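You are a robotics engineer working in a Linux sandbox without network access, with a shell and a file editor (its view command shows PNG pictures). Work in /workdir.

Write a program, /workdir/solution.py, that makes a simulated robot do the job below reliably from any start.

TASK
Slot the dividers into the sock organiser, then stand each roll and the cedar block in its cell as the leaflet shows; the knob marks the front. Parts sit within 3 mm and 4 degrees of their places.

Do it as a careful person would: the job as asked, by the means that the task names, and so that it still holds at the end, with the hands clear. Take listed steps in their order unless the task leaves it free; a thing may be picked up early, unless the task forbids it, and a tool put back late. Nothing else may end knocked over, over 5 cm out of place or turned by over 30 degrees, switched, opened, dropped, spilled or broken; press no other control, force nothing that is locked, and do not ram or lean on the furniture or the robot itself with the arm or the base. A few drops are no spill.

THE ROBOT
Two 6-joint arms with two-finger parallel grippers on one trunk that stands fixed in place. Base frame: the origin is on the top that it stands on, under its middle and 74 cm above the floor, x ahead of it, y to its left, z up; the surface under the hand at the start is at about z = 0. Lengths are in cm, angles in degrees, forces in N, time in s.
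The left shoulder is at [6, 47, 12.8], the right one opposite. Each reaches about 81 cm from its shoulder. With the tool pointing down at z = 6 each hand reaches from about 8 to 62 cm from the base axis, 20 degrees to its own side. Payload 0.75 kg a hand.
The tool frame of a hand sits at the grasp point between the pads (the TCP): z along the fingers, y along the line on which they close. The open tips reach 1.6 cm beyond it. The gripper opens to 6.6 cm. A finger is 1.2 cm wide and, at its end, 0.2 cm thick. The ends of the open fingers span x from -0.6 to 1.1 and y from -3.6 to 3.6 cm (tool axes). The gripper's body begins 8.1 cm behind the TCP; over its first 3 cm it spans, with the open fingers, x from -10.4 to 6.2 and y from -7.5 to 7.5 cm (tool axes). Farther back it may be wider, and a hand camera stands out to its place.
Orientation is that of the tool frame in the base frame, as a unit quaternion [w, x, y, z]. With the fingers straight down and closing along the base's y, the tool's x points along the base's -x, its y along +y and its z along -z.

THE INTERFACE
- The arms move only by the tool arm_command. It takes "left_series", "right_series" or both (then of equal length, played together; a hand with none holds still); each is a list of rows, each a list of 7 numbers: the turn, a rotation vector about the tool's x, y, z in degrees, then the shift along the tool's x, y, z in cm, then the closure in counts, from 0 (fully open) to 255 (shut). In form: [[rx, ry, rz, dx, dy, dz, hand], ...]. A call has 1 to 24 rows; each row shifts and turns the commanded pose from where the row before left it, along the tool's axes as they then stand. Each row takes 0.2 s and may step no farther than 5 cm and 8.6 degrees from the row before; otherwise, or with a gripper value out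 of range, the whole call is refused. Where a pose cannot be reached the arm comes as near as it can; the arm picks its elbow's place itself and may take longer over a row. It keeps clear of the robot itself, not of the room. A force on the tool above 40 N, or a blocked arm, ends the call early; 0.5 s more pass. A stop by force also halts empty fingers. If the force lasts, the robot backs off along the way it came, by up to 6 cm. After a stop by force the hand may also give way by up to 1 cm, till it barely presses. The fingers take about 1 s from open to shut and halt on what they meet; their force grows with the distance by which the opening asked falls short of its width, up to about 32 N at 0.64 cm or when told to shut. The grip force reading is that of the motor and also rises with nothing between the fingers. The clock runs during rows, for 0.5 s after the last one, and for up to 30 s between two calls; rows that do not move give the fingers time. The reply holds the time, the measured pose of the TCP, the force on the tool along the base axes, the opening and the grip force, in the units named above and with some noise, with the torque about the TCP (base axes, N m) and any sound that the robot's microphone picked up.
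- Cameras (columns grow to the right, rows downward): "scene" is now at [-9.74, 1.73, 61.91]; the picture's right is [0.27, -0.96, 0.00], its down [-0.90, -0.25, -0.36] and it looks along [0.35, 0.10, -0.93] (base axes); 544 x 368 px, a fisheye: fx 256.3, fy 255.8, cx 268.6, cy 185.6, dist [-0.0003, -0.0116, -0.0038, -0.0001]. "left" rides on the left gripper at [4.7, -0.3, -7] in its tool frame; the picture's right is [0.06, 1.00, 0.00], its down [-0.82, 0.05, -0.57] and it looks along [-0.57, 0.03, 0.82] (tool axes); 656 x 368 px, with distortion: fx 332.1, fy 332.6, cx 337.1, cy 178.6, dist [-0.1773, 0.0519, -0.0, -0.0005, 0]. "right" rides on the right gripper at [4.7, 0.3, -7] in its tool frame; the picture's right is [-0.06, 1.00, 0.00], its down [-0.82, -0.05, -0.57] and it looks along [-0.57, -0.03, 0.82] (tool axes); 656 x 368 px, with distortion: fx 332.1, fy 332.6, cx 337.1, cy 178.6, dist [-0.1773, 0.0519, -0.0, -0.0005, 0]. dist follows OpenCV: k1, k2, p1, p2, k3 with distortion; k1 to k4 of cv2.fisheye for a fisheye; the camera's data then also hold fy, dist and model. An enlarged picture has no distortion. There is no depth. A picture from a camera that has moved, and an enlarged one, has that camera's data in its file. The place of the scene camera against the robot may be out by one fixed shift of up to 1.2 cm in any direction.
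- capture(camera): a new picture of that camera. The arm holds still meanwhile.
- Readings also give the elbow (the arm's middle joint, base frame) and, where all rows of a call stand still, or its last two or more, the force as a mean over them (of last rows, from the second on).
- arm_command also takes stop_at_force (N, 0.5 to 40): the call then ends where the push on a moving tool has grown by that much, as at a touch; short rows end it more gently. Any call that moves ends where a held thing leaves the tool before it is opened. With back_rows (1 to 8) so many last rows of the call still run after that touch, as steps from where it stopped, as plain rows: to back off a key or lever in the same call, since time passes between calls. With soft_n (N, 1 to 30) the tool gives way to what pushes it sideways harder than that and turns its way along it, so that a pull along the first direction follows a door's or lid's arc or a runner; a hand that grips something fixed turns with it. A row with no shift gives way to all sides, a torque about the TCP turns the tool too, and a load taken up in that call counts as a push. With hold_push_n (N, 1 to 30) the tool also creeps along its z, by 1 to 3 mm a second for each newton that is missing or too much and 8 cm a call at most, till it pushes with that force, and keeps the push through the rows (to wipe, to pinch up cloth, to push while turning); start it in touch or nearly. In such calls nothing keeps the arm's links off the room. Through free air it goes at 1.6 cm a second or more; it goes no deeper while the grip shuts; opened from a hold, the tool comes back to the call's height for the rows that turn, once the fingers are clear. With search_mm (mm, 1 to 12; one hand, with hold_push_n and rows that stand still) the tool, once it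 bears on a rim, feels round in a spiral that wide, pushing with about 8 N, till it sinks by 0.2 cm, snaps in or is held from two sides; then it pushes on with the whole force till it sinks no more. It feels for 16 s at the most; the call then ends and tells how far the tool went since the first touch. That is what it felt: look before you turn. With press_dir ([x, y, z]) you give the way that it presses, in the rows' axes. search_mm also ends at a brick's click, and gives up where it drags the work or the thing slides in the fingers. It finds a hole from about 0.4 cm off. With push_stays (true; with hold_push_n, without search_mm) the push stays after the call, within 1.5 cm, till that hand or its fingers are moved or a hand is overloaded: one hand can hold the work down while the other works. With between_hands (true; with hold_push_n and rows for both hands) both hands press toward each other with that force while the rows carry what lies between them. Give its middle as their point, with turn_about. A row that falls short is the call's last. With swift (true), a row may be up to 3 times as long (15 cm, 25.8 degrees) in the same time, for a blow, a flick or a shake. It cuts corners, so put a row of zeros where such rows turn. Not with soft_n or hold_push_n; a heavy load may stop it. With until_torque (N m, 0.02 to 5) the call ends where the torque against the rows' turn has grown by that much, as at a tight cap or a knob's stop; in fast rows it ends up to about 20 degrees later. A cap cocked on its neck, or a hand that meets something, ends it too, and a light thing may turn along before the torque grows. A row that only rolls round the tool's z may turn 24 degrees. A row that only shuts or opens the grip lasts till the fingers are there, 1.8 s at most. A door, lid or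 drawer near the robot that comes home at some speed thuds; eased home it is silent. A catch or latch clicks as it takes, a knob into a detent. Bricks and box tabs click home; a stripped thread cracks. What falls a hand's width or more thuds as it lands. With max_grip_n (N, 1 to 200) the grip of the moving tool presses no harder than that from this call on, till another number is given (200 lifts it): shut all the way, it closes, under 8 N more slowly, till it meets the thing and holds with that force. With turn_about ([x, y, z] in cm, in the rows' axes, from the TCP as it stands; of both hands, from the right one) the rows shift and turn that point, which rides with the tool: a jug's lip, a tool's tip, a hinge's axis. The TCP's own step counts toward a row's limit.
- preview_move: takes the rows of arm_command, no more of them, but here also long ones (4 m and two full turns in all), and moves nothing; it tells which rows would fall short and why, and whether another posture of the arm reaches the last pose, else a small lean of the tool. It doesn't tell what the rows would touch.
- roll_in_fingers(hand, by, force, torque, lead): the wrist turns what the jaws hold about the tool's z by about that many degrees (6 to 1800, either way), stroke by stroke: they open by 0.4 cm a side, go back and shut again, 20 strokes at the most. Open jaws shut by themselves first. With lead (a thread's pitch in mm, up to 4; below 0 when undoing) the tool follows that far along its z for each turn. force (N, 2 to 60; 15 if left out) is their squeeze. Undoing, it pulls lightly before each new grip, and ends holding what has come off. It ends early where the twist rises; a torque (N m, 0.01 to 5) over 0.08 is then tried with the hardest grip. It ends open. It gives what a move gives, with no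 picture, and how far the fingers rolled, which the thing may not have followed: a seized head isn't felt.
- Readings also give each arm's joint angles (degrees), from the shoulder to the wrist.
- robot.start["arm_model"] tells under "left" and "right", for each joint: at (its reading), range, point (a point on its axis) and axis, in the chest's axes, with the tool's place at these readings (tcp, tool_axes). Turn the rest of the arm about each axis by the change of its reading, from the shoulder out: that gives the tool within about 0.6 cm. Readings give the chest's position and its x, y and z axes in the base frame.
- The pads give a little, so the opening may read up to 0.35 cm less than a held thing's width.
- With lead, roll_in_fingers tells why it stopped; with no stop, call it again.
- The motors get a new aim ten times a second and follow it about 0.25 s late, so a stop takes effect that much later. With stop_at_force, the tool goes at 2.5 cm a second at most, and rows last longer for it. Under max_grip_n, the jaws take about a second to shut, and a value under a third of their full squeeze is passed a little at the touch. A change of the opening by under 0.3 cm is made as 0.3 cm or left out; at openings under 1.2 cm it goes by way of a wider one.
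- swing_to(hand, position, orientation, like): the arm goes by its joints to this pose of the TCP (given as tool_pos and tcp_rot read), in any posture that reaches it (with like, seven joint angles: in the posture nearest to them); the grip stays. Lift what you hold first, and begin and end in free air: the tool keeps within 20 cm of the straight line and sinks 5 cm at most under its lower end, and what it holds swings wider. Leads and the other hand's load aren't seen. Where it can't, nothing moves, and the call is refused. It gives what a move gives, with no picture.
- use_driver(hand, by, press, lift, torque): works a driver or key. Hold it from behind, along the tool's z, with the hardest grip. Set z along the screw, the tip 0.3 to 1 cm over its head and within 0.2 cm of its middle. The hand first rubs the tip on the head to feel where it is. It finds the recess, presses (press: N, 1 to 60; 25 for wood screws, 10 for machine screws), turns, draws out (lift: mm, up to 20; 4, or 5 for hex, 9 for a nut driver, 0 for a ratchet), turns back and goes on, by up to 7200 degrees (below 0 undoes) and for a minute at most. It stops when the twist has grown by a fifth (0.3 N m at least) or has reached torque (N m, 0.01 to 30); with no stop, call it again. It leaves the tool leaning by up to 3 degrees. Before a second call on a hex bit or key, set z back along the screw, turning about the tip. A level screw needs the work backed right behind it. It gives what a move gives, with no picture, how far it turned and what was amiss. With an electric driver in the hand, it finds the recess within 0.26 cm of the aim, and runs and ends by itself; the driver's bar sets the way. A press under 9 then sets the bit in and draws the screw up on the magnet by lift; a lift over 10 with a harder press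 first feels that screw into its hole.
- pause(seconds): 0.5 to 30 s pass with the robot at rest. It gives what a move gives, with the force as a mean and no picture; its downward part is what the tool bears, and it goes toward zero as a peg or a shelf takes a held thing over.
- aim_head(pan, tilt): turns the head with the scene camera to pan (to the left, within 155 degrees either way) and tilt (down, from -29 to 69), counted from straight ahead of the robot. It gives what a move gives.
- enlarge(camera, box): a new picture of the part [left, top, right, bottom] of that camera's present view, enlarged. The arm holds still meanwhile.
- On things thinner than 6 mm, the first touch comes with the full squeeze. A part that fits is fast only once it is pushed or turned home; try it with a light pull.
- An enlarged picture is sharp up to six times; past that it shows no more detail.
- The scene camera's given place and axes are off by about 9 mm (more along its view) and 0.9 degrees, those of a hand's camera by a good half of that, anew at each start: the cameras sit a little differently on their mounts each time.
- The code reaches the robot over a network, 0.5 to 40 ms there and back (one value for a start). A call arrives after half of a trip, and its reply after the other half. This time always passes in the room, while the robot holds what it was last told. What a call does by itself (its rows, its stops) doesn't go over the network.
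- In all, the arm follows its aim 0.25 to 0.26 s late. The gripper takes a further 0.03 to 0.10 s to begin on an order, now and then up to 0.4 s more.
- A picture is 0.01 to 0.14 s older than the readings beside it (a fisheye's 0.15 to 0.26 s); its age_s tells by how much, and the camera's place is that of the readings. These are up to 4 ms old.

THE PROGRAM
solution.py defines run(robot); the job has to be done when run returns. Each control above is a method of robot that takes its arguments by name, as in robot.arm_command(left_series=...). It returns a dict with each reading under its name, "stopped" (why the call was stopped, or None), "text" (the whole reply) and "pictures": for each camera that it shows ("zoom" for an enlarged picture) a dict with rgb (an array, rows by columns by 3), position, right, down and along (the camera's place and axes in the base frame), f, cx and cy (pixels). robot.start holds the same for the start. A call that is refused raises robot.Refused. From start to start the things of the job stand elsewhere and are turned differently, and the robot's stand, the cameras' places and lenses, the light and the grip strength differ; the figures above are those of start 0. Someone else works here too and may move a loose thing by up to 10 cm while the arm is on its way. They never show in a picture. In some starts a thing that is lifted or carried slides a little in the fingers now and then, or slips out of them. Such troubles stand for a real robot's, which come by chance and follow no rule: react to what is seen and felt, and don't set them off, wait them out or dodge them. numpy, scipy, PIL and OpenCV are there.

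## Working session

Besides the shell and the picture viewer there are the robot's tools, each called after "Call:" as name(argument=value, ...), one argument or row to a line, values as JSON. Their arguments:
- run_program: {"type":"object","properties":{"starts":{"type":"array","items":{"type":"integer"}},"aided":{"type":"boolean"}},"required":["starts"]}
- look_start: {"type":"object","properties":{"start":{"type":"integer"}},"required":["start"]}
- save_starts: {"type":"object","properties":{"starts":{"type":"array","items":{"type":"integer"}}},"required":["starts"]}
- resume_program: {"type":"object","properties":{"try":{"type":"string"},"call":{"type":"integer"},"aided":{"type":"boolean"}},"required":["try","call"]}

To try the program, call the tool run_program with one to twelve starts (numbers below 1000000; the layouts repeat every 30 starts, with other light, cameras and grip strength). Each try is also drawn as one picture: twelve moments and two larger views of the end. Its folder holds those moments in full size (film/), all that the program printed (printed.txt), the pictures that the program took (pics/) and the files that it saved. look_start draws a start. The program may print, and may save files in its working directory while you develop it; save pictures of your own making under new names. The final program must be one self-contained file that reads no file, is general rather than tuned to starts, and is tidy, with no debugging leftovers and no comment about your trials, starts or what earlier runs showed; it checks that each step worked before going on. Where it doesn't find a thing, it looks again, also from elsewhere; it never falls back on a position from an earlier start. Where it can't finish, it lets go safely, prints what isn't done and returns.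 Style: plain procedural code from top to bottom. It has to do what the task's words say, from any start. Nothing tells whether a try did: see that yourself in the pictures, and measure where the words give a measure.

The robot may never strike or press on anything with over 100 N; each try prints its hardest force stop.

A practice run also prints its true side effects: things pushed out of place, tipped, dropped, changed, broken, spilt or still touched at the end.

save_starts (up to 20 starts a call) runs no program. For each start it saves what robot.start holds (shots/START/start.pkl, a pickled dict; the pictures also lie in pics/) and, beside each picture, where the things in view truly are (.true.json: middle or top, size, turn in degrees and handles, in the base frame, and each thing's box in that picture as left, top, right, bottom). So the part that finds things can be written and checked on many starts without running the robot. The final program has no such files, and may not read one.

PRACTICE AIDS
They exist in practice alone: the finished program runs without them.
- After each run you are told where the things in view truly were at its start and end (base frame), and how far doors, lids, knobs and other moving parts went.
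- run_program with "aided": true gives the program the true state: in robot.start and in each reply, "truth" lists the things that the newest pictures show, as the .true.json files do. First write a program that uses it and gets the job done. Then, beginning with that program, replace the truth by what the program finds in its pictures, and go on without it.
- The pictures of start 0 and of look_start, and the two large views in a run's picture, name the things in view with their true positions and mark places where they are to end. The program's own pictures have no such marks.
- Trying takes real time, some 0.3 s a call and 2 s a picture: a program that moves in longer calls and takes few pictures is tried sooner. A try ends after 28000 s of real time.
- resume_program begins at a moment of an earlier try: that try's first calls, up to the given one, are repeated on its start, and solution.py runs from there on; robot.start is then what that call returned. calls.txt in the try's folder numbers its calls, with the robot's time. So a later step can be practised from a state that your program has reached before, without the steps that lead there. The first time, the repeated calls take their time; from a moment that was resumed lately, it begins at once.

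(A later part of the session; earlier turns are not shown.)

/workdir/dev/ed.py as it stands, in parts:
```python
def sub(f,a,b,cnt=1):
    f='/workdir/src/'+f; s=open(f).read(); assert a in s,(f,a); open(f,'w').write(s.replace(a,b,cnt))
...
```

```bash
cd /workdir && for f in dev/logwrap.py dev/hooks.py dev/drop.py dev/drop2.py dev/sum3.py dev/sum2.py dev/sync.py dev/lib.py dev/ed.py; do echo "=== $f"; cat $f; done
```

```text
=== dev/logwrap.py


import pickle, time
np.set_printoptions(precision=2,suppress=True,linewidth=200)
class Log:
    def __init__(s,robot): s.robot=robot; s.log=[('start',{},robot.start)]; s.start=robot.start; s.Refused=robot.Refused
    def __getattr__(s,n):
        def f(**k):
            r=getattr(s.robot,n)(**k); s.log.append((n,k,{**r,'pictures':{c:{a:b for a,b in p.items() if a!='rgb'} for c,p in r.get('pictures',{}).items()}}))
            if r.get('stopped'): print('STOP',len(s.log)-1,r['stopped'])
            if 'sound' in r.get('text','') or 'thud' in r.get('text',''): print('SOUND',len(s.log)-1,[l for l in r['text'].split('\n') if 'sound' in l or 'thud' in l])
            return r
        return f
    def save(s): pickle.dump(s.log,open('log.pkl','wb'))
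_p=print
def print(*a):
    open('out.txt','a').write(' '.join(map(str,a))+'\n')
_run=run
def run(robot):
    robot=Log(robot); t0=time.process_time(); t1=time.time()
    try: _run(robot)
    finally: robot.save(); print('cpu',round(time.process_time()-t0),'wall',round(time.time()-t1))
def describe(p):
    g=p['grip']; return f"{p['arm']['name'][0]} c{p['cost']:.1f} al{apply(g,TIP)[0]:.1f} ti{np.degrees(np.arctan2(g[0,2],-g[2,2])):.0f} yaw{yaw_of(p['start']):.0f}>{yaw_of(p['goal']):.0f} {p['start'][:2,3].round()}>{p['goal'][:2,3].round()}"
=== dev/hooks.py
_fit=fit; _n=[0]; DBG={'save':True}
def overlay(view,things,scenery,scale=1.0):
    im=cv2.resize(np.ascontiguousarray(view['rgb'][:,:,::-1]),None,fx=scale,fy=scale,interpolation=cv2.INTER_CUBIC)
    for k,t in enumerate(things):
        r=visible_edges(view,t,scenery)
        for a in project(view,view['camera']['pose'],r[:,0]):
            cv2.circle(im,tuple((((a+.5)*scale-.5)*8).astype(int).tolist()),5,[(0,0,255),(0,255,0),(255,255,0),(255,0,255),(0,255,255)][k%5],-1,cv2.LINE_AA,3)
    return im
def now(): return len(DBG['state']['robot'].log)
def fit(views,things,scenery,free,guesses=120):
    old=[b['pose'].copy() for b,_ in free]
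    c=_fit(views,things,scenery,free,guesses); _n[0]+=1
    if len(views)<3:
        print(f'  fit@{now()}',' '.join(f"{t.get('kind',t.get('name'))[:3]}:{t['seen']}/{t['support']:.2f}" for t in things),'|',' '.join(f"{b.get('name',b.get('kind','cam'))[:3]}{offset(b['pose'],o)}" for (b,_),o in list(zip(free,old))[:3]))
        for i,v in enumerate(views): cv2.imwrite(f'fit{now():04d}_{i}.jpg',overlay(v,things,scenery),[1,88])
    return c
def truth_of(state,thing):
    """truth of thing relative to the organiser, from the newest reply"""
    if 'pose' not in thing: return 'no pose'
    mine=inverse(state['organiser']['pose'])@thing['pose']; s=f"{thing['kind']} est {mine[:3,3]} lean {lean_of(mine):.1f}"
    T=next((r['truth'] for _,_,r in state['robot'].log[::-1] if r.get('truth')),None)
    if T is None: return s
    o=next(t for _,_,r in state['robot'].log[::-1] for t in r.get('truth',[]) if t['name']=='sock organiser')
    O=level(*o['centre'][:2],0,o['yaw']+90)@level(1.175,0,0)
    t=min(T,key=lambda t:np.linalg.norm(apply(inverse(O),t['centre'])-mine[:3,3])+(t['name']=='sock organiser')*9)
    return s+f" err {mine[:3,3]-apply(inverse(O),t['centre'])} tilt {t.get('tilt')}"
def wrap(name,after=None,before=None):
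    f=globals()[name]
    def g(*a,**k):
        b=before(*a) if before else None
        r=f(*a,**k)
        if after: after(r,b,*a)
        return r
    globals()[name]=g
def _snap(state,arm,thing,spread):
    pickle.dump(({k:v for k,v in state.items() if k!='robot'},arm,thing,spread),open(f'look{now():04d}.pkl','wb'))
    return thing['grip'] if thing.get('carrier') is arm else None
wrap('take_readings',None,lambda state,r:DBG.update(state=state))
wrap('look',lambda r,b,state,arm,thing,sp:print('look' if r else 'LOOKFAIL',now(),truth_of(state,thing),f"sup {thing['support']:.2f}",'' if b is None else f"slid {offset(thing['grip'],b)[[0,2,4]]}"),_snap)
for _name in ('plan_step','plan_rescue'): wrap(_name,lambda r,b,state,thing:print('=====',now(),thing['kind'],describe(r) if r else None))
wrap('transfer',lambda r,b,state,thing:print('RESULT',now(),r,thing.get('placed'),truth_of(state,thing)))
wrap('lower',lambda r,b,state,arm,pose,*a:print('  lowered',now(),offset(arm['pose'],pose),arm['force']))
wrap('rate',lambda r,b,state,views,thing:print('  rate',truth_of(state,thing),round(float(r),2)))
wrap('survey',lambda r,b,state:print('SURVEY',now(),r,'lost',[t['kind'] for t in state['things'] if 'pose' not in t]))
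for _name in ('straighten','put_back','hand_view'): wrap(_name,None,lambda *a,_name=_name:print(_name.upper(),now()))
=== dev/drop.py


def drop(state, thing, x, y, rng, tilt=62, height=12):
    """Practice only: let a roll fall, leaning toward a random heading."""
    step = plan_transfer(state, thing, thing['pose'], frame((x, y, 16)))
    if 'arm' not in step: print('NODROP'); return False
    arm = step['arm']; park(state, state[OTHER[arm['name']]]); thing['pose'] = step['start']
    if pick(state, arm, thing, step['grip']): return False
    upright = step['goal']
    for _ in range(200):
        heading = rng.uniform(0, 360)
        lean = turn(tilt * np.array([-np.sin(np.radians(heading)), np.cos(np.radians(heading)), 0]))
        pose = frame((x, y, 3.5), lean @ upright[:3, :3]) @ inverse(thing['grip'])
        pts = hand_points(OPENING)
        while clearance(state, apply(pose, pts), thing).min() < 1.5 and pose[2, 3] < 25: pose = raised(pose, 0.5)
        a, b = solve_joints(arm, pose), solve_joints(arm, upright @ inverse(thing['grip']))
        high = frame((*pose[:2, 3], 22), pose[:3, :3])
        if can_hold(arm, a) and np.abs(a - b).max() < 100 and solve_joints(arm, high) is not None and pose[2, 3] < height: break
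    else:
        print('NOHEADING'); put_back(state, arm, thing); return False
    if travel(state, arm, upright @ inverse(thing['grip'])): put_back(state, arm, thing); return False
    print('DROP', now(), thing['kind'], x, y, heading, pose[2, 3], move(state, arm, way_between(arm, arm['pose'], high) + [pose]))
    let_go(state, arm, OPENING); move(state, arm, [high]); park(state, arm); thing['pose'] = thing['origin']; forget(thing)
    return True
=== dev/drop2.py


def fill(state, dividers, rolls):
    rng = np.random.default_rng(int(abs(state['organiser']['pose'][1, 3]) * 1000))
    for roll, cell in zip(rolls, find_cells(state) or []):
        roll['place'] = level(*cell, FLOOR + roll['shape']['height'] / 2)
    order = sorted(rolls, key=lambda r: r['pose'][0, 3] + rng.uniform(0, 10))[:5]
    for roll in order:
        state['mirages'] = []
        if 'pose' in roll and not is_fallen(roll['pose']):
            drop(state, roll, *(roll['pose'][:2, 3] * (1, 0.85) - (3, 0)), rng, 65, 13)
        survey(state)
        print('TRUE', [(t['name'][:8], t['centre'], t.get('yaw'), t.get('tilt')) for t in state['robot'].capture(camera='scene').get('truth', []) if t.get('tilt', 0) > 5])
        print('SEEN', [(t['kind'], t['pose'][:3, 3], round(np.degrees(np.arctan2(*t['pose'][1::-1, 2]))), round(lean_of(t['pose']))) for t in rolls if 'pose' in t and is_fallen(t['pose'])])
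        roll['trouble'] = finish(state, roll)
        print('FINISHED', roll['kind'], roll['trouble'])
    survey(state)
    for roll in unplaced(order): print('FINISHED later', roll['kind'], finish(state, roll))
    survey(state)
=== dev/sum3.py
import sys,glob,re
for d in sorted(glob.glob('runs/'+sys.argv[1]+'*')):
    print('##',d); dropping=False
    L=[l.rstrip() for l in open(d+'/out.txt')]
    for i,l in enumerate(L):
        if l.startswith(('TRUE','SEEN','DROP','NO','=====','RESULT','FINISHED','STOP','SOUND','LOOKFAIL','PUT_B','HAND_V','cpu')) or (len(sys.argv)>2 and l.startswith('look')):
            print('  ',re.sub(r'\s+',' ',l.replace('array',''))[:190])
=== dev/sum2.py
exec(open('dev/lib.py').read())
import re
def finals(log):
    seen={}
    T=next(r['truth'] for n,k,r in log[::-1] if n=='enlarge' and r.get('truth') and any(t['name']=='sock organiser' for t in r['truth']) and len(r['truth'])>13)
    o=[t for t in T if t['name']=='sock organiser'][0]; O=level(*o['centre'][:2],0,o['yaw']+90)@level(1.175,0,0)
    longs=[apply(inverse(O),t['centre']) for t in T if t['name']=='short divider']
    out=[]
    for t in T:
        if 'roll' in t['name'] or 'cedar' in t['name']:
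            p=apply(inverse(O),t['centre']); out.append(min(np.hypot(p[0]-x,p[1]-y) for x in(-20/3,0,20/3) for y in(-10.5,-3.5,3.5,10.5)))
    return np.sort(out)[::-1]
for d in sorted(glob.glob('runs/'+sys.argv[1]+'_start*')):
    L=open(d+'/out.txt').read().split('\n')
    try: f=finals(pickle.load(open(d+'/log.pkl','rb')))[:4]
    except StopIteration: f=''
    print('##',d[5:],[l[:60] for l in L if l.startswith(('Done','Not','cpu'))][:3],f,'transfers',sum(l.startswith('=====') for l in L))
    last=None; shown=0
    def show(s):
        global shown; shown+=1
        if shown<=int(sys.argv[2] if len(sys.argv)>2 else 8): print('  ',s[:150])
    for l in L:
        if l.startswith('====='): last=l
        if l.startswith(('STOP','SOUND','LOOKFAIL','STRAIGHT','HAND_V')): show(l[:110])
        if l.startswith('RESULT'):
            n=int(l.split()[1])-int(last.split()[1]); kind=last.split()[2]
            if ' None ' not in l[:20] or n>(85 if kind in('long','short') else 45) or 'False' in l and abs(float(re.findall(r'est \[ *([-\d\.]+)',l)[0]))<12 and kind in ROLLS: show(' '.join(last.split()[1:4]+last.split()[5:7])+f' -> {n} '+l.split(None,2)[2][:110])
        if l.startswith('SURVEY') and "[]" not in l: show(l)
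=== dev/sync.py
exec(open('dev/lib.py').read())
for d in sys.argv[1:]:
    log=pickle.load(open(d+'/log.pkl','rb')); print('##',d)
    cmd={h:read_pose(log[0][2],h) for h in HANDS}; was={h:0 for h in HANDS}
    for i,(n,k,r) in enumerate(log):
        if n!='arm_command': continue
        for h in HANDS:
            for row in k.get(h+'_series',[]): cmd[h]=cmd[h]@frame(row[3:6],turn(row[:3]))
            if h+'_series' not in k: continue
            if r['stopped']: cmd[h]=read_pose(r,h)
            o=offset(read_pose(r,h),cmd[h]); bad=np.linalg.norm(o[:3])>2.2 or np.linalg.norm(o[3:])>4
            extra=[l for l in r['text'].split('\n') if 'short' in l or 'near' in l or 'clear' in l or 'reach' in l]
            if (bad and was[h]<2) or extra and not 'divider' in extra[0]:
                print(i,h[0],o.round(1),np.round(r[h+'_joint angles'])[JOINTS],r[h+'_ft_force'],[e[:160] for e in extra if 'divider' not in e])
            was[h]=was[h]+1 if bad else 0
=== dev/lib.py
import glob,pickle,time,sys,os
for _f in sorted(glob.glob('/workdir/src/*.py')): exec(compile(open(_f).read(),_f,'exec'))
np.set_printoptions(precision=2,suppress=True,linewidth=220)
def overlay(view,things,scenery,scale=1.5,crop=None):
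    im=cv2.resize(np.ascontiguousarray(view['rgb'][:,:,::-1]),None,fx=scale,fy=scale,interpolation=cv2.INTER_CUBIC)
    for k,t in enumerate(things):
        r=visible_edges(view,t,scenery)
        for a in project(view,view['camera']['pose'],r[:,0]):
            cv2.circle(im,tuple((((a+.5)*scale-.5)*8).astype(int).tolist()),8,[(0,0,255),(0,255,0),(255,255,0),(255,0,255),(0,255,255)][k%5],-1,cv2.LINE_AA,3)
    return im
def montage(ims,cols,out='/workdir/view/a.png'):
    H=max(i.shape[0] for i in ims);W=max(i.shape[1] for i in ims); rows=(len(ims)+cols-1)//cols
    G=np.zeros((rows*H,cols*W,3),np.uint8)
    for k,i in enumerate(ims): G[k//cols*H:k//cols*H+i.shape[0],k%cols*W:k%cols*W+i.shape[1]]=i
    cv2.imwrite(out,G)
def read_pose(r,h):
    w,x,y,z=r[h+'_tcp_rot']; return frame(r[h+'_tool_pos'],Rotation.from_quat([x,y,z,w]).as_matrix())
if os.path.exists('/workdir/view/a.png'): os.remove('/workdir/view/a.png')
def load_log(d):
    log=pickle.load(open(d+'/log.pkl','rb'))
    files=[f for f in sorted(glob.glob(d+'/pics/*.png'),key=lambda f:int(os.path.basename(f).split('_')[0])) if not os.path.basename(f).startswith('000')]
    calls=[i for i,(n,k,r) in enumerate(log) if n in('capture','enlarge')]
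    assert len(files)==len(calls),(len(files),len(calls))
    return log,dict(zip(calls,files))
def load_view(log,files,i):
    v=dict(list(log[i][2]['pictures'].values())[0]); v['rgb']=cv2.imread(files[i])[:,:,::-1].copy(); return v
class Fake:
    def __init__(s,d,at=0):
        s.all,s.files=load_log(d); s.start=s.all[0][2]; s.at=at; s.log=s.all[:1]
    def __getattr__(s,n):
        def f(**k):
            s.at+=1
            while s.all[s.at][0]!=n: s.at+=1
            r=dict(s.all[s.at][2]); s.log=s.all[:s.at+1]
            if s.at in s.files: r['pictures']={list(r['pictures'])[0]:load_view(s.all,s.files,s.at)}
            return r
        return f
def fresh(robot):
    organiser = {'kind': 'organiser', 'shape': organiser_shape()}
    dividers = [{'kind': 'long', 'shape': divider_shape(27.8, SHORT_SLOTS, 1), 'place': place} for place in slots_of('long')]
    dividers += [{'kind': 'short', 'shape': divider_shape(19.8, LONG_SLOTS, -1), 'place': place} for place in slots_of('short')]
    rolls = [{'kind': kind, 'shape': roll_shape(kind)} for kind in CONTENTS]
    return {'robot': robot, 'eye': {'correction': np.eye(4)}, 'organiser': organiser, 'things': [organiser, *dividers, *rolls],
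             **{hand: make_arm(robot.start, hand) for hand in HANDS}}
def load_look(d,i,log,files):
    st,arm,thing,spread=pickle.load(open(f'{d}/look{i:04d}.pkl','rb'))
    class R:
        start=log[0][2]
        def capture(s,camera): return {'pictures':{camera:load_view(log,files,i)}}
        def enlarge(s,camera,box): return {'pictures':{'zoom':load_view(log,files,i+1)}}
    st['robot']=R(); return st,arm,thing,spread
def true_err(log,i,st,thing):
    mine=inverse(st['organiser']['pose'])@thing['pose']
    T=log[i+1][2]['truth']+log[i][2]['truth']
    o=next(t for _,_,r in log[:i+2][::-1] for t in r.get('truth',[]) if t['name']=='sock organiser')
    O=level(*o['centre'][:2],0,o['yaw']+90)@level(1.175,0,0)
    t=min(T,key=lambda t:np.linalg.norm(apply(inverse(O),t['centre'])-mine[:3,3])+(t['name']=='sock organiser')*9)
    return mine[:3,3]-apply(inverse(O),t['centre']),t['tilt'],o['yaw']
=== dev/ed.py
def sub(f,a,b,cnt=1):
    f='/workdir/src/'+f; s=open(f).read(); assert a in s,(f,a); open(f,'w').write(s.replace(a,b,cnt))
def between(f,a,b,new):
    f='/workdir/src/'+f; s=open(f).read(); i=s.index(a); j=s.index(b,i) if b else len(s); open(f,'w').write(s[:i]+new+s[j:])
```

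```bash
cd /workdir && diff -r old/src_033 src; ls runs | tail -40; du -sh runs; df -h . | tail -1; nproc
```

```text
diff -r old/src_033/00_head.py src/00_head.py
16c16
< ARM_LENGTH, ELBOW_ROOM = 59.8, 2.0
---
> ARM_LENGTH, ELBOW_ROOM, MAST_ROOM = 59.8, 2.0, 11.5
26a27
> HAND_CORNERS = np.array([TIP, *CAMERA_BODY, *([x, y, -8.1] for x in (-10.4, 6.2) for y in (-7.5, 7.5))])
diff -r old/src_033/10_geometry.py src/10_geometry.py
56a57,64
> def on_side(x, y, z, yaw):
>     return frame((x, y, z), turn((0, 0, yaw)) @ turn((0, 90, 0)))
> 
> 
> def is_fallen(pose):
>     return abs(pose[2, 2]) < 0.7
> 
> 
diff -r old/src_033/20_arm.py src/20_arm.py
58c58
<         angles[2] = max(angles[2], arm['range'][2, 0] + 14)
---
>         angles[[2, 4]] = np.maximum(angles[[2, 4]], (arm['range'][2, 0] + 14, 5))
146,147c146,151
<     """Whether there is such a posture, and its elbow stays clear of a wall beside the robot."""
<     return angles is not None and abs(forward(arm, angles)[2][2, 1]) - abs(arm['points'][1, 1]) < ELBOW_ROOM
---
>     """Whether there is such a posture, and it stays clear of the head's mast and of a wall beside the robot."""
>     if angles is None:
>         return False
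>     pose, _, joints = forward(arm, angles)
>     mast = min(np.hypot(*point[:2]) for point in (joints[4], apply(pose, (-2, 0, -10))))
>     return mast > MAST_ROOM and np.abs(joints[2:5, 1]).max() - abs(joints[1, 1]) < ELBOW_ROOM
157,158c161,162
< def way_between(arm, begin, end):
<     """Poses from one to another, along the straight line where the arm can hold them."""
---
> def way_between(arm, begin, end, points=HAND_CORNERS):
>     """Poses from one to another, over everything and along the straight line where the arm can hold them."""
162,164c166,169
<     shares = np.linspace(0, 1, 2 + int(apart(begin, end) / 5))
<     return [in_reach(arm, frame(begin[:3, 3] + share * (end - begin)[:3, 3],
<                                 true_pose(arm, first + share * (last - first))[0][:3, :3])) for share in shares]
---
>     shares = np.linspace(0, 1, 2 + int(max(apart(begin, end) / 5, np.abs(last - first)[3:5].max() / 20)))
>     poses = [frame(begin[:3, 3] + share * (end - begin)[:3, 3], true_pose(arm, first + share * (last - first))[0][:3, :3])
>              for share in shares]
>     return [in_reach(arm, lifted(pose, points)) for pose in poses]
180,181c185,187
<     points = apply(held['grip'], held['shape']['corners']) if held else [TIP]
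<     return move(state, arm, way_between(arm, *(in_reach(arm, lifted(end, points)) for end in (arm['pose'], pose))) + [pose])
---
>     points = np.vstack([HAND_CORNERS, apply(held['grip'], held['shape']['corners'])]) if held else HAND_CORNERS
>     begin, end = (in_reach(arm, lifted(end, points)) for end in (arm['pose'], pose))
>     return move(state, arm, way_between(arm, begin, end, points) + [pose])
187c193
<         low, high = (in_reach(arm, lifted(arm['pose'], [TIP], height)) for height in (CLEAR, CLEAR + 5))
---
>         low, high = (in_reach(arm, lifted(arm['pose'], HAND_CORNERS, height)) for height in (CLEAR, CLEAR + 5))
diff -r old/src_033/30_shapes.py src/30_shapes.py
119c119
< def spiral_outline(shape, phase, eye, focal):
---
> def spiral_outline(shape, eye, focal, phase=0.0, sense=1):
122c122
<     around = 2 * np.pi * radii / SPIRAL_PITCH - phase
---
>     around = sense * (2 * np.pi * radii / SPIRAL_PITCH - phase)
125c125
<     along = unit(outward * SPIRAL_PITCH + 2 * np.pi * radii * np.cross((0, 0, 1), outward))
---
>     along = unit(outward * SPIRAL_PITCH + 2 * np.pi * radii * np.cross((0, 0, sense), outward))
136,137c136,137
<     if 'phase' in thing:
<         rows = np.vstack([roll_outline(shape, eye), spiral_outline(shape, thing['phase'], eye, view['f'])])
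---
>     if 'spiral' in thing:
>         rows = np.vstack([roll_outline(shape, eye), spiral_outline(shape, eye, view['f'], *thing['spiral'])])
diff -r old/src_033/50_look.py src/50_look.py
34a35,39
> def resting_spread(thing, shift, angle):
>     """The freedom of a thing at rest; a fallen roll may lie askew on a tray's rim."""
>     return spread_of((shift, shift, 0.25), 6) if is_fallen(thing['pose']) else standing_spread(shift, angle)
> 
> 
61c66
<     if thing['kind'] not in ROLLS or thing['kind'] == 'cedar':
---
>     if thing['kind'] not in ROLLS or thing['kind'] == 'cedar' or is_fallen(thing['pose']):
64c69
<     points = apply(thing['pose'], spiral_outline(thing['shape'], 0, apply(inverse(thing['pose']), eye), view['f'])[:, 0])
---
>     points = apply(thing['pose'], spiral_outline(thing['shape'], apply(inverse(thing['pose']), eye), view['f'])[:, 0])
70c75
<     """Shift a roll across its axis to where the spiral on its top shows best, and note how the spiral is turned."""
---
>     """Shift a roll across its axis to where the spiral on its top shows best, and note how that is turned and wound."""
77,79c82,88
<         wave = np.exp(1j * (2 * np.pi * radius / SPIRAL_PITCH - np.arctan2(y, x))) * (radius < SPIRAL_RADIUS)
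<         match = fftconvolve(lines - lines.mean(), wave[::-1, ::-1], 'same').ravel()
<         best = np.argmax(np.abs(match) * (radius.ravel() < 1.3))
---
>         matches = []
>         for sense in (1, -1):
>             wave = np.exp(1j * (2 * np.pi * radius / SPIRAL_PITCH - sense * np.arctan2(y, x))) * (radius < SPIRAL_RADIUS)
>             match = fftconvolve(lines - lines.mean(), wave[::-1, ::-1], 'same') * (radius < 1.3)
>             best = np.argmax(np.abs(match))
>             matches.append((abs(match.flat[best]), best, (np.angle(match.flat[best]), sense)))
>         _, best, spiral = max(matches)
81c90
<         thing.setdefault('phase', np.angle(match[best]))
---
>         thing.setdefault('spiral', spiral)
206c215
<     """Fit a standing thing to some views and tell how well it shows there, by its outline and a roll also by its colour."""
---
>     """Fit a resting thing to some views and tell how well it shows there, by its outline and a roll also by its colour."""
208c217
<     fit(views, [thing], scenery_of(state), [(thing, standing_spread(0.3, 0.7))], 40)
---
>     fit(views, [thing], scenery_of(state), [(thing, resting_spread(thing, 0.3, 0.7))], 40)
214,215c223,226
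< def resting_poses(thing, middle):
<     """The ways in which a thing can stand on the table."""
---
> def resting_poses(thing, middle, fallen):
>     """The ways in which a thing can stand on the table, or a roll can lie there."""
>     if fallen:
>         return [on_side(*middle, 0.4 + thing['shape']['radius'], yaw) for yaw in range(0, 180, 15)]
232c243
<     return (gaps < 0.5).sum() <= (0 if thing['kind'] in ROLLS else 2)
---
>     return (gaps < 0.5).sum() <= (0 if thing['kind'] in ROLLS else 2) and not (is_fallen(pose) and is_inside(state, pose))
235,236c246,247
< def likely_poses(state, views, lost):
<     """Where lost things of a kind may stand: where views of the table suggest it, where they were last seen, or in slots."""
---
> def likely_poses(state, views, lost, fallen):
>     """Where views of the table suggest that lost things of a kind stand, or lie."""
239c250
<         found += search(view, thing['shape'], resting_poses(thing, middle), reach, 0.35, view['camera']['grey'])
---
>         found += search(view, thing['shape'], resting_poses(thing, middle, fallen), reach, 0.35, view['camera']['grey'])
244,245c255
<     poses += [state['organiser']['pose'] @ place for place in slots_of(thing['kind'])]
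<     return poses + [other['last'] for other in lost if 'last' in other]
---
>     return poses
249c259,262
<     """Look for the things without a pose; a pose at which a closer look has found nothing counts for less."""
---
>     """Look for the things without a pose, also in slots and where they were last seen; a roll that was lost may have fallen.
> 
>     A pose at which a closer look has found nothing counts for less.
>     """
252c265,268
<         trials = [{'kind': kind, 'shape': lost[0]['shape'], 'pose': pose} for pose in likely_poses(state, views, lost)]
---
>         last = [thing['last'] for thing in lost if 'last' in thing]
>         poses = likely_poses(state, views, lost, False) + [state['organiser']['pose'] @ place for place in slots_of(kind)] + last
>         poses += likely_poses(state, views, lost, True) if last and kind in ROLLS else []
>         trials = [{'kind': kind, 'shape': lost[0]['shape'], 'pose': pose} for pose in poses]
254,255c270,272
<             rating = rate(state, views, trial)
<             trial['rating'] = rating * 0.7 ** sum(apart(trial['pose'], pose) < 1.5 for pose in state['mirages'])
---
>             rating, fallen = rate(state, views, trial), is_fallen(trial['pose'])
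>             doubts = sum(apart(trial['pose'], pose) < 1.5 and is_fallen(pose) == fallen for pose in state['mirages'])
>             trial['rating'] = rating * 0.7 ** (doubts + fallen)
264c281
<     for trait in ('pose', 'phase', 'carrier', 'placed'):
---
>     for trait in ('pose', 'spiral', 'carrier', 'placed'):
diff -r old/src_033/60_plan.py src/60_plan.py
25,28c25,32
< def grips_of(thing):
<     """Tool poses in a thing's frame, each with its cost, the cheapest first."""
<     if thing['kind'] in ROLLS:
<         spots, tilts = [(0, 0, thing['shape']['height'] / 2 - 1.75)], range(-45, 46, 5)
---
> def grips_of(thing, fallen):
>     """Tool poses in a thing's frame, each with its cost, the cheapest first; a fallen roll is taken aslant, to be stood up."""
>     end = thing['shape']['height'] / 2 - 1.75
>     if fallen:
>         tilts = (-90, -75, -55, -50, -45, 45, 50, 55, 60, 65, 75, 90)
>         grips = [(((abs(tilt) - 60) / 12) ** 2, (0.5 * np.sign(tilt), 0, end), tilt) for tilt in tilts]
>     elif thing['kind'] in ROLLS:
>         grips = [((tilt / 12) ** 2, (0, 0, end), tilt) for tilt in range(-45, 46, 5)]
31,34c35,41
<         spots, tilts = [(along, 0, 0.3) for along in alongs], range(-25, 26, 5)
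<     grips = [((tilt / (12 if thing['kind'] in ROLLS else 9)) ** 2 + (spot[0] / 4) ** 2, frame(spot, tool_turn(0, tilt)) @ frame(-TIP))
<              for spot in spots for tilt in tilts]
<     return sorted(grips, key=lambda grip: grip[0])
---
>         grips = [((tilt / 9) ** 2 + (along / 4) ** 2, (along, 0, 0.3), tilt) for along in alongs for tilt in range(-25, 26, 5)]
>     return [(cost, frame(spot, tool_turn(0, tilt)) @ frame(-TIP)) for cost, spot, tilt in sorted(grips)]
> 
> 
> def wrist_is_easy(angles):
>     """Whether the wrist is bent enough to steer well, and the forearm isn't rolled over."""
>     return angles[4] > 25 and abs(angles[3]) < 90
40,41c47,48
<     for yaw in range(0, 360, 15 if thing['kind'] in ROLLS else 180):
<         turned = pose @ level(0, 0, 0, yaw)
---
>     ends = [pose, pose @ frame(rotation=turn((180, 0, 0)))] if is_fallen(pose) else [pose]
>     for turned in (end @ level(0, 0, 0, yaw) for end in ends for yaw in range(0, 360, 15 if thing['kind'] in ROLLS else 180)):
43c50
<         high = solve_joints(arm, lifted(tool, load, CLEAR + 1)) if tool[2, 2] < -0.6 and abs(tool[2, 1]) < 0.2 else None
---
>         high = solve_joints(arm, lifted(tool, load, CLEAR + 1)) if tool[2, 2] < -0.4 and abs(tool[2, 1]) < 0.3 else None
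45c52
<         gap = clearance(state, apply(tool, points), thing).min() if can_hold(arm, low) else 0
---
>         gap = clearance(state, apply(tool, points), thing).min() if can_hold(arm, low) and wrist_is_easy(low) else 0
54c61
<     for cost, grip in grips_of(thing):
---
>     for cost, grip in grips_of(thing, is_fallen(start)):
66c73,74
<     """Free places where one arm can leave a thing for the other."""
---
>     """Free places where one arm can leave a thing for the other, or where there is room to stand a fallen roll up."""
>     fallen = is_fallen(thing['pose'])
68c76
<         places = [level(-INSIDE[0] - 9, y, thing['shape']['height'] / 2) for y in (-6, 0, 6)]
---
>         places = [level(-INSIDE[0] - 9, y, thing['shape']['height'] / 2) for y in ((-22, -15, 15, 22) if fallen else (-6, 0, 6))]
71c79,80
<     taken = [other['pose'] for other in state['things'] if 'pose' in other and other['kind'] in (*ROLLS, thing['kind'])]
---
>     taken = [other['pose'] for other in state['things']
>              if 'pose' in other and other['kind'] in (*ROLLS, thing['kind']) and not (fallen and other is thing)]
91a101,110
> 
> 
> def plan_rescue(state, thing):
>     """The transfer that stands a fallen roll up at a stopover or, if it lies too awkwardly for that, lays it down there."""
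>     standing = stopovers(state, thing)
>     for goals in (standing, [on_side(*place[:2, 3], thing['shape']['radius'], 90) for place in standing]):
>         plans = [plan_transfer(state, thing, thing['pose'], goal) for goal in goals]
>         if any('arm' in plan for plan in plans):
>             return min(plans, key=lambda plan: plan['cost'])
>     return None
diff -r old/src_033/70_act.py src/70_act.py
94,95c94,95
<     thing.pop('phase', None)
<     if not look(state, arm, thing, standing_spread(0.5, 1)):
---
>     thing.pop('spiral', None)
>     if not look(state, arm, thing, resting_spread(thing, 0.5, 1)):
diff -r old/src_033/90_run.py src/90_run.py
13c13
<     step = plan_step(state, thing)
---
>     step = (plan_rescue if is_fallen(thing['pose']) else plan_step)(state, thing)
029_start107
029_start108
029_start109
029_start110
029_start111
030_start100
030_start103
031_start100
031_start103
031_start42
031_start43
031_start44
031_start45
031_start46
031_start47
031_start48
031_start50
032_start0
033_start112
033_start113
033_start114
033_start115
033_start116
033_start117
033_start118
033_start119
033_start120
033_start121
033_start122
033_start123
034_start13
035_start13
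036_start0
036_start13
036_start7
037_start13
038_start13
039_start0
039_start22
039_start5
6.2G	runs
/dev/vda        252G  7.7G   74G  10% /
2
```

```bash
cd /workdir && cat > /tmp/e1.py <<'EOF'
exec(open('/workdir/dev/ed.py').read())
sub('50_look.py',"""        for sense in (1, -1):
            wave""","""        for sense, weight in ((1, 1), (-1, 0.75)):
            wave""")
sub('50_look.py',"matches.append((abs(match.flat[best]), best,","matches.append((weight * abs(match.flat[best]), best,")
EOF
python3 /tmp/e1.py; grep -n "TRUE\|SEEN\|=====\|RESULT\|FINISHED\|^look\|LOOKFAIL" runs/039_start22/out.txt | head -40 | cut -c1-220; ls runs/039_start22/look*.pkl | head -20
```

```text
97:look 32 black est [-10.37 -30.98   4.  ] lean 0.0 err [0.01 0.02 0.  ] tilt 0 sup 0.57 
145:TRUE [('sock rol', [22.2, -31.2, 3.5], 56.0, 114)]
146:SEEN [('black', array([ 19.8 , -30.05,   2.97]), 166, 90)]
147:===== 55 black r c13.6 al-0.5 ti-45 yaw77>-1 [ 20. -30.]>[17. -3.]
149:look 60 black est [-15.58 -33.06   2.99] lean 90.7 err [-0.11  0.14 -0.51] tilt 114 sup 0.30 
157:LOOKFAIL 71 black est [-18.96  -6.2   10.7 ] lean 0.9 err [-0.49  0.1   0.5 ] tilt 25 sup 0.25 slid [0. 0. 0.]
164:LOOKFAIL 73 black est [-18.96  -6.2   10.7 ] lean 0.9 err [-0.49  0.1   0.5 ] tilt 25 sup 0.27 slid [0. 0. 0.]
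172:LOOKFAIL 78 black est [-18.95  -6.09  10.85] lean 0.6 err [-0.47  0.11  0.45] tilt 25 sup 0.25 slid [0. 0. 0.]
179:LOOKFAIL 80 black est [-18.95  -6.09  10.85] lean 0.6 err [-0.47  0.11  0.45] tilt 25 sup 0.26 slid [0. 0. 0.]
183:RESULT 94 it did not get over its place False black est [-15.58 -33.06   2.99] lean 90.7 err [-0.21 -0.06 -0.61] tilt 115
200:===== 102 black r c8.1 al0.5 ti90 yaw-96>30 [ 20. -30.]>[17. -3.]
202:look 106 black est [-15.17 -32.76   3.02] lean 85.3 err [ 0.21  0.24 -0.58] tilt 115 sup 0.34 
210:LOOKFAIL 116 black est [-19.05  -6.21  10.74] lean 90.6 err [ 0.03  0.19 -0.46] tilt 112 sup 0.16 slid [0. 0. 0.]
217:look 118 black est [-18.77  -6.23  11.33] lean 90.7 err [0.31 0.17 0.13] tilt 112 sup 0.29 slid [-0.19 -0.54  0.04]
225:LOOKFAIL 129 black est [-19.19  -5.96   3.79] lean 90.4 err [0.39 0.14 0.09] tilt 113 sup 0.19 slid [0. 0. 0.]
232:LOOKFAIL 131 black est [-19.19  -5.96   3.78] lean 90.4 err [0.39 0.14 0.08] tilt 113 sup 0.21 slid [0. 0. 0.]
235:RESULT 143 it was lost from sight on the way down False black est [-15.18 -32.75   3.02] lean 85.3 err [ 0.4  -0.05 -0.48] tilt 113
252:===== 150 black r c12.2 al-0.5 ti-55 yaw93>-91 [ 20. -30.]>[17. -3.]
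254:look 155 black est [-15.42 -32.86   2.99] lean 95.7 err [ 0.16 -0.16 -0.51] tilt 113 sup 0.36 
262:look 166 black est [-19.63  -5.76  10.68] lean 0.8 err [-0.46  0.84 -0.02] tilt 21 sup 0.30 slid [ 0.15  0.36 -0.11]
270:LOOKFAIL 175 black est [-18.86  -6.14   4.82] lean 0.3 err [-0.38  0.86  0.02] tilt 21 sup 0.27 slid [0. 0. 0.]
277:LOOKFAIL 177 black est [-18.86  -6.14   4.82] lean 0.3 err [-0.38  0.86  0.12] tilt 21 sup 0.28 slid [0. 0. 0.]
280:RESULT 190 it was lost from sight on the way down False black est [-15.43 -32.86   2.99] lean 95.7 err [ 0.05 -0.86 -0.51] tilt 113
312:===== 198 black r c12.2 al0.5 ti50 yaw-104>44 [ 20. -29.]>[17.  9.]
314:look 203 black est [-15.41 -32.03   3.  ] lean 89.9 err [ 0.07 -0.03 -0.5 ] tilt 113 sup 0.30 
322:look 219 black est [-19.51   5.73  10.61] lean 0.8 err [0.47 0.33 0.11] tilt 25 sup 0.42 slid [-0.02 -0.11  0.  ]
330:look 229 black est [-19.02   6.05   4.76] lean 0.2 err [0.35 0.25 0.06] tilt 25 sup 0.35 slid [ 0.02 -0.03  0.03]
333:look 236 black est [-19.65   4.96   3.6 ] lean 0.0 err [0.92 0.36 0.  ] tilt 0 sup 0.30 
334:RESULT 236 None False black est [-19.65   4.96   3.6 ] lean 0.0 err [0.92 0.36 0.  ] tilt 0
335:===== 236 black l c0.7 al0.0 ti0 yaw-76>-61 [16.  8.]>[36. 13.]
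337:look 242 black est [-20.57   4.54   3.6 ] lean 0.0 err [ 0.01 -0.06  0.  ] tilt 0 sup 0.64 
345:look 253 black est [ 0.04 10.53 11.4 ] lean 0.4 err [-0.08  0.03  0.1 ] tilt 0 sup 0.60 slid [ 0.06 -0.13 -0.05]
353:look 261 black est [-0.02 10.47  5.46] lean 0.1 err [-0.04 -0.03  0.06] tilt 0 sup 0.55 slid [-0.   -0.01 -0.07]
356:look 268 black est [-0.07 10.38  4.37] lean 0.1 err [ 0.   -0.02 -0.03] tilt 0 sup 0.65 
357:RESULT 268 None True black est [-0.07 10.38  4.37] lean 0.1 err [ 0.   -0.02 -0.03] tilt 0
358:FINISHED black None
360:look 273 yellow est [-10.2  -38.89   4.  ] lean 0.0 err [0.08 0.01 0.  ] tilt 0 sup 0.78 
393:TRUE [('sock rol', [29.3, -36.9, 3.0], -139.0, 90)]
394:SEEN [('yellow', array([ 27.05, -36.26,   2.89]), 130, 90)]
395:===== 292 yellow r c13.9 al-0.5 ti-55 yaw136>-91 [ 27. -36.]>[17. -3.]
runs/039_start22/look0030.pkl
runs/039_start22/look0058.pkl
runs/039_start22/look0069.pkl
runs/039_start22/look0071.pkl
runs/039_start22/look0076.pkl
runs/039_start22/look0078.pkl
runs/039_start22/look0104.pkl
runs/039_start22/look0114.pkl
runs/039_start22/look0116.pkl
runs/039_start22/look0127.pkl
runs/039_start22/look0129.pkl
runs/039_start22/look0153.pkl
runs/039_start22/look0164.pkl
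runs/039_start22/look0173.pkl
runs/039_start22/look0175.pkl
runs/039_start22/look0201.pkl
runs/039_start22/look0217.pkl
runs/039_start22/look0227.pkl
runs/039_start22/look0234.pkl
runs/039_start22/look0240.pkl
```

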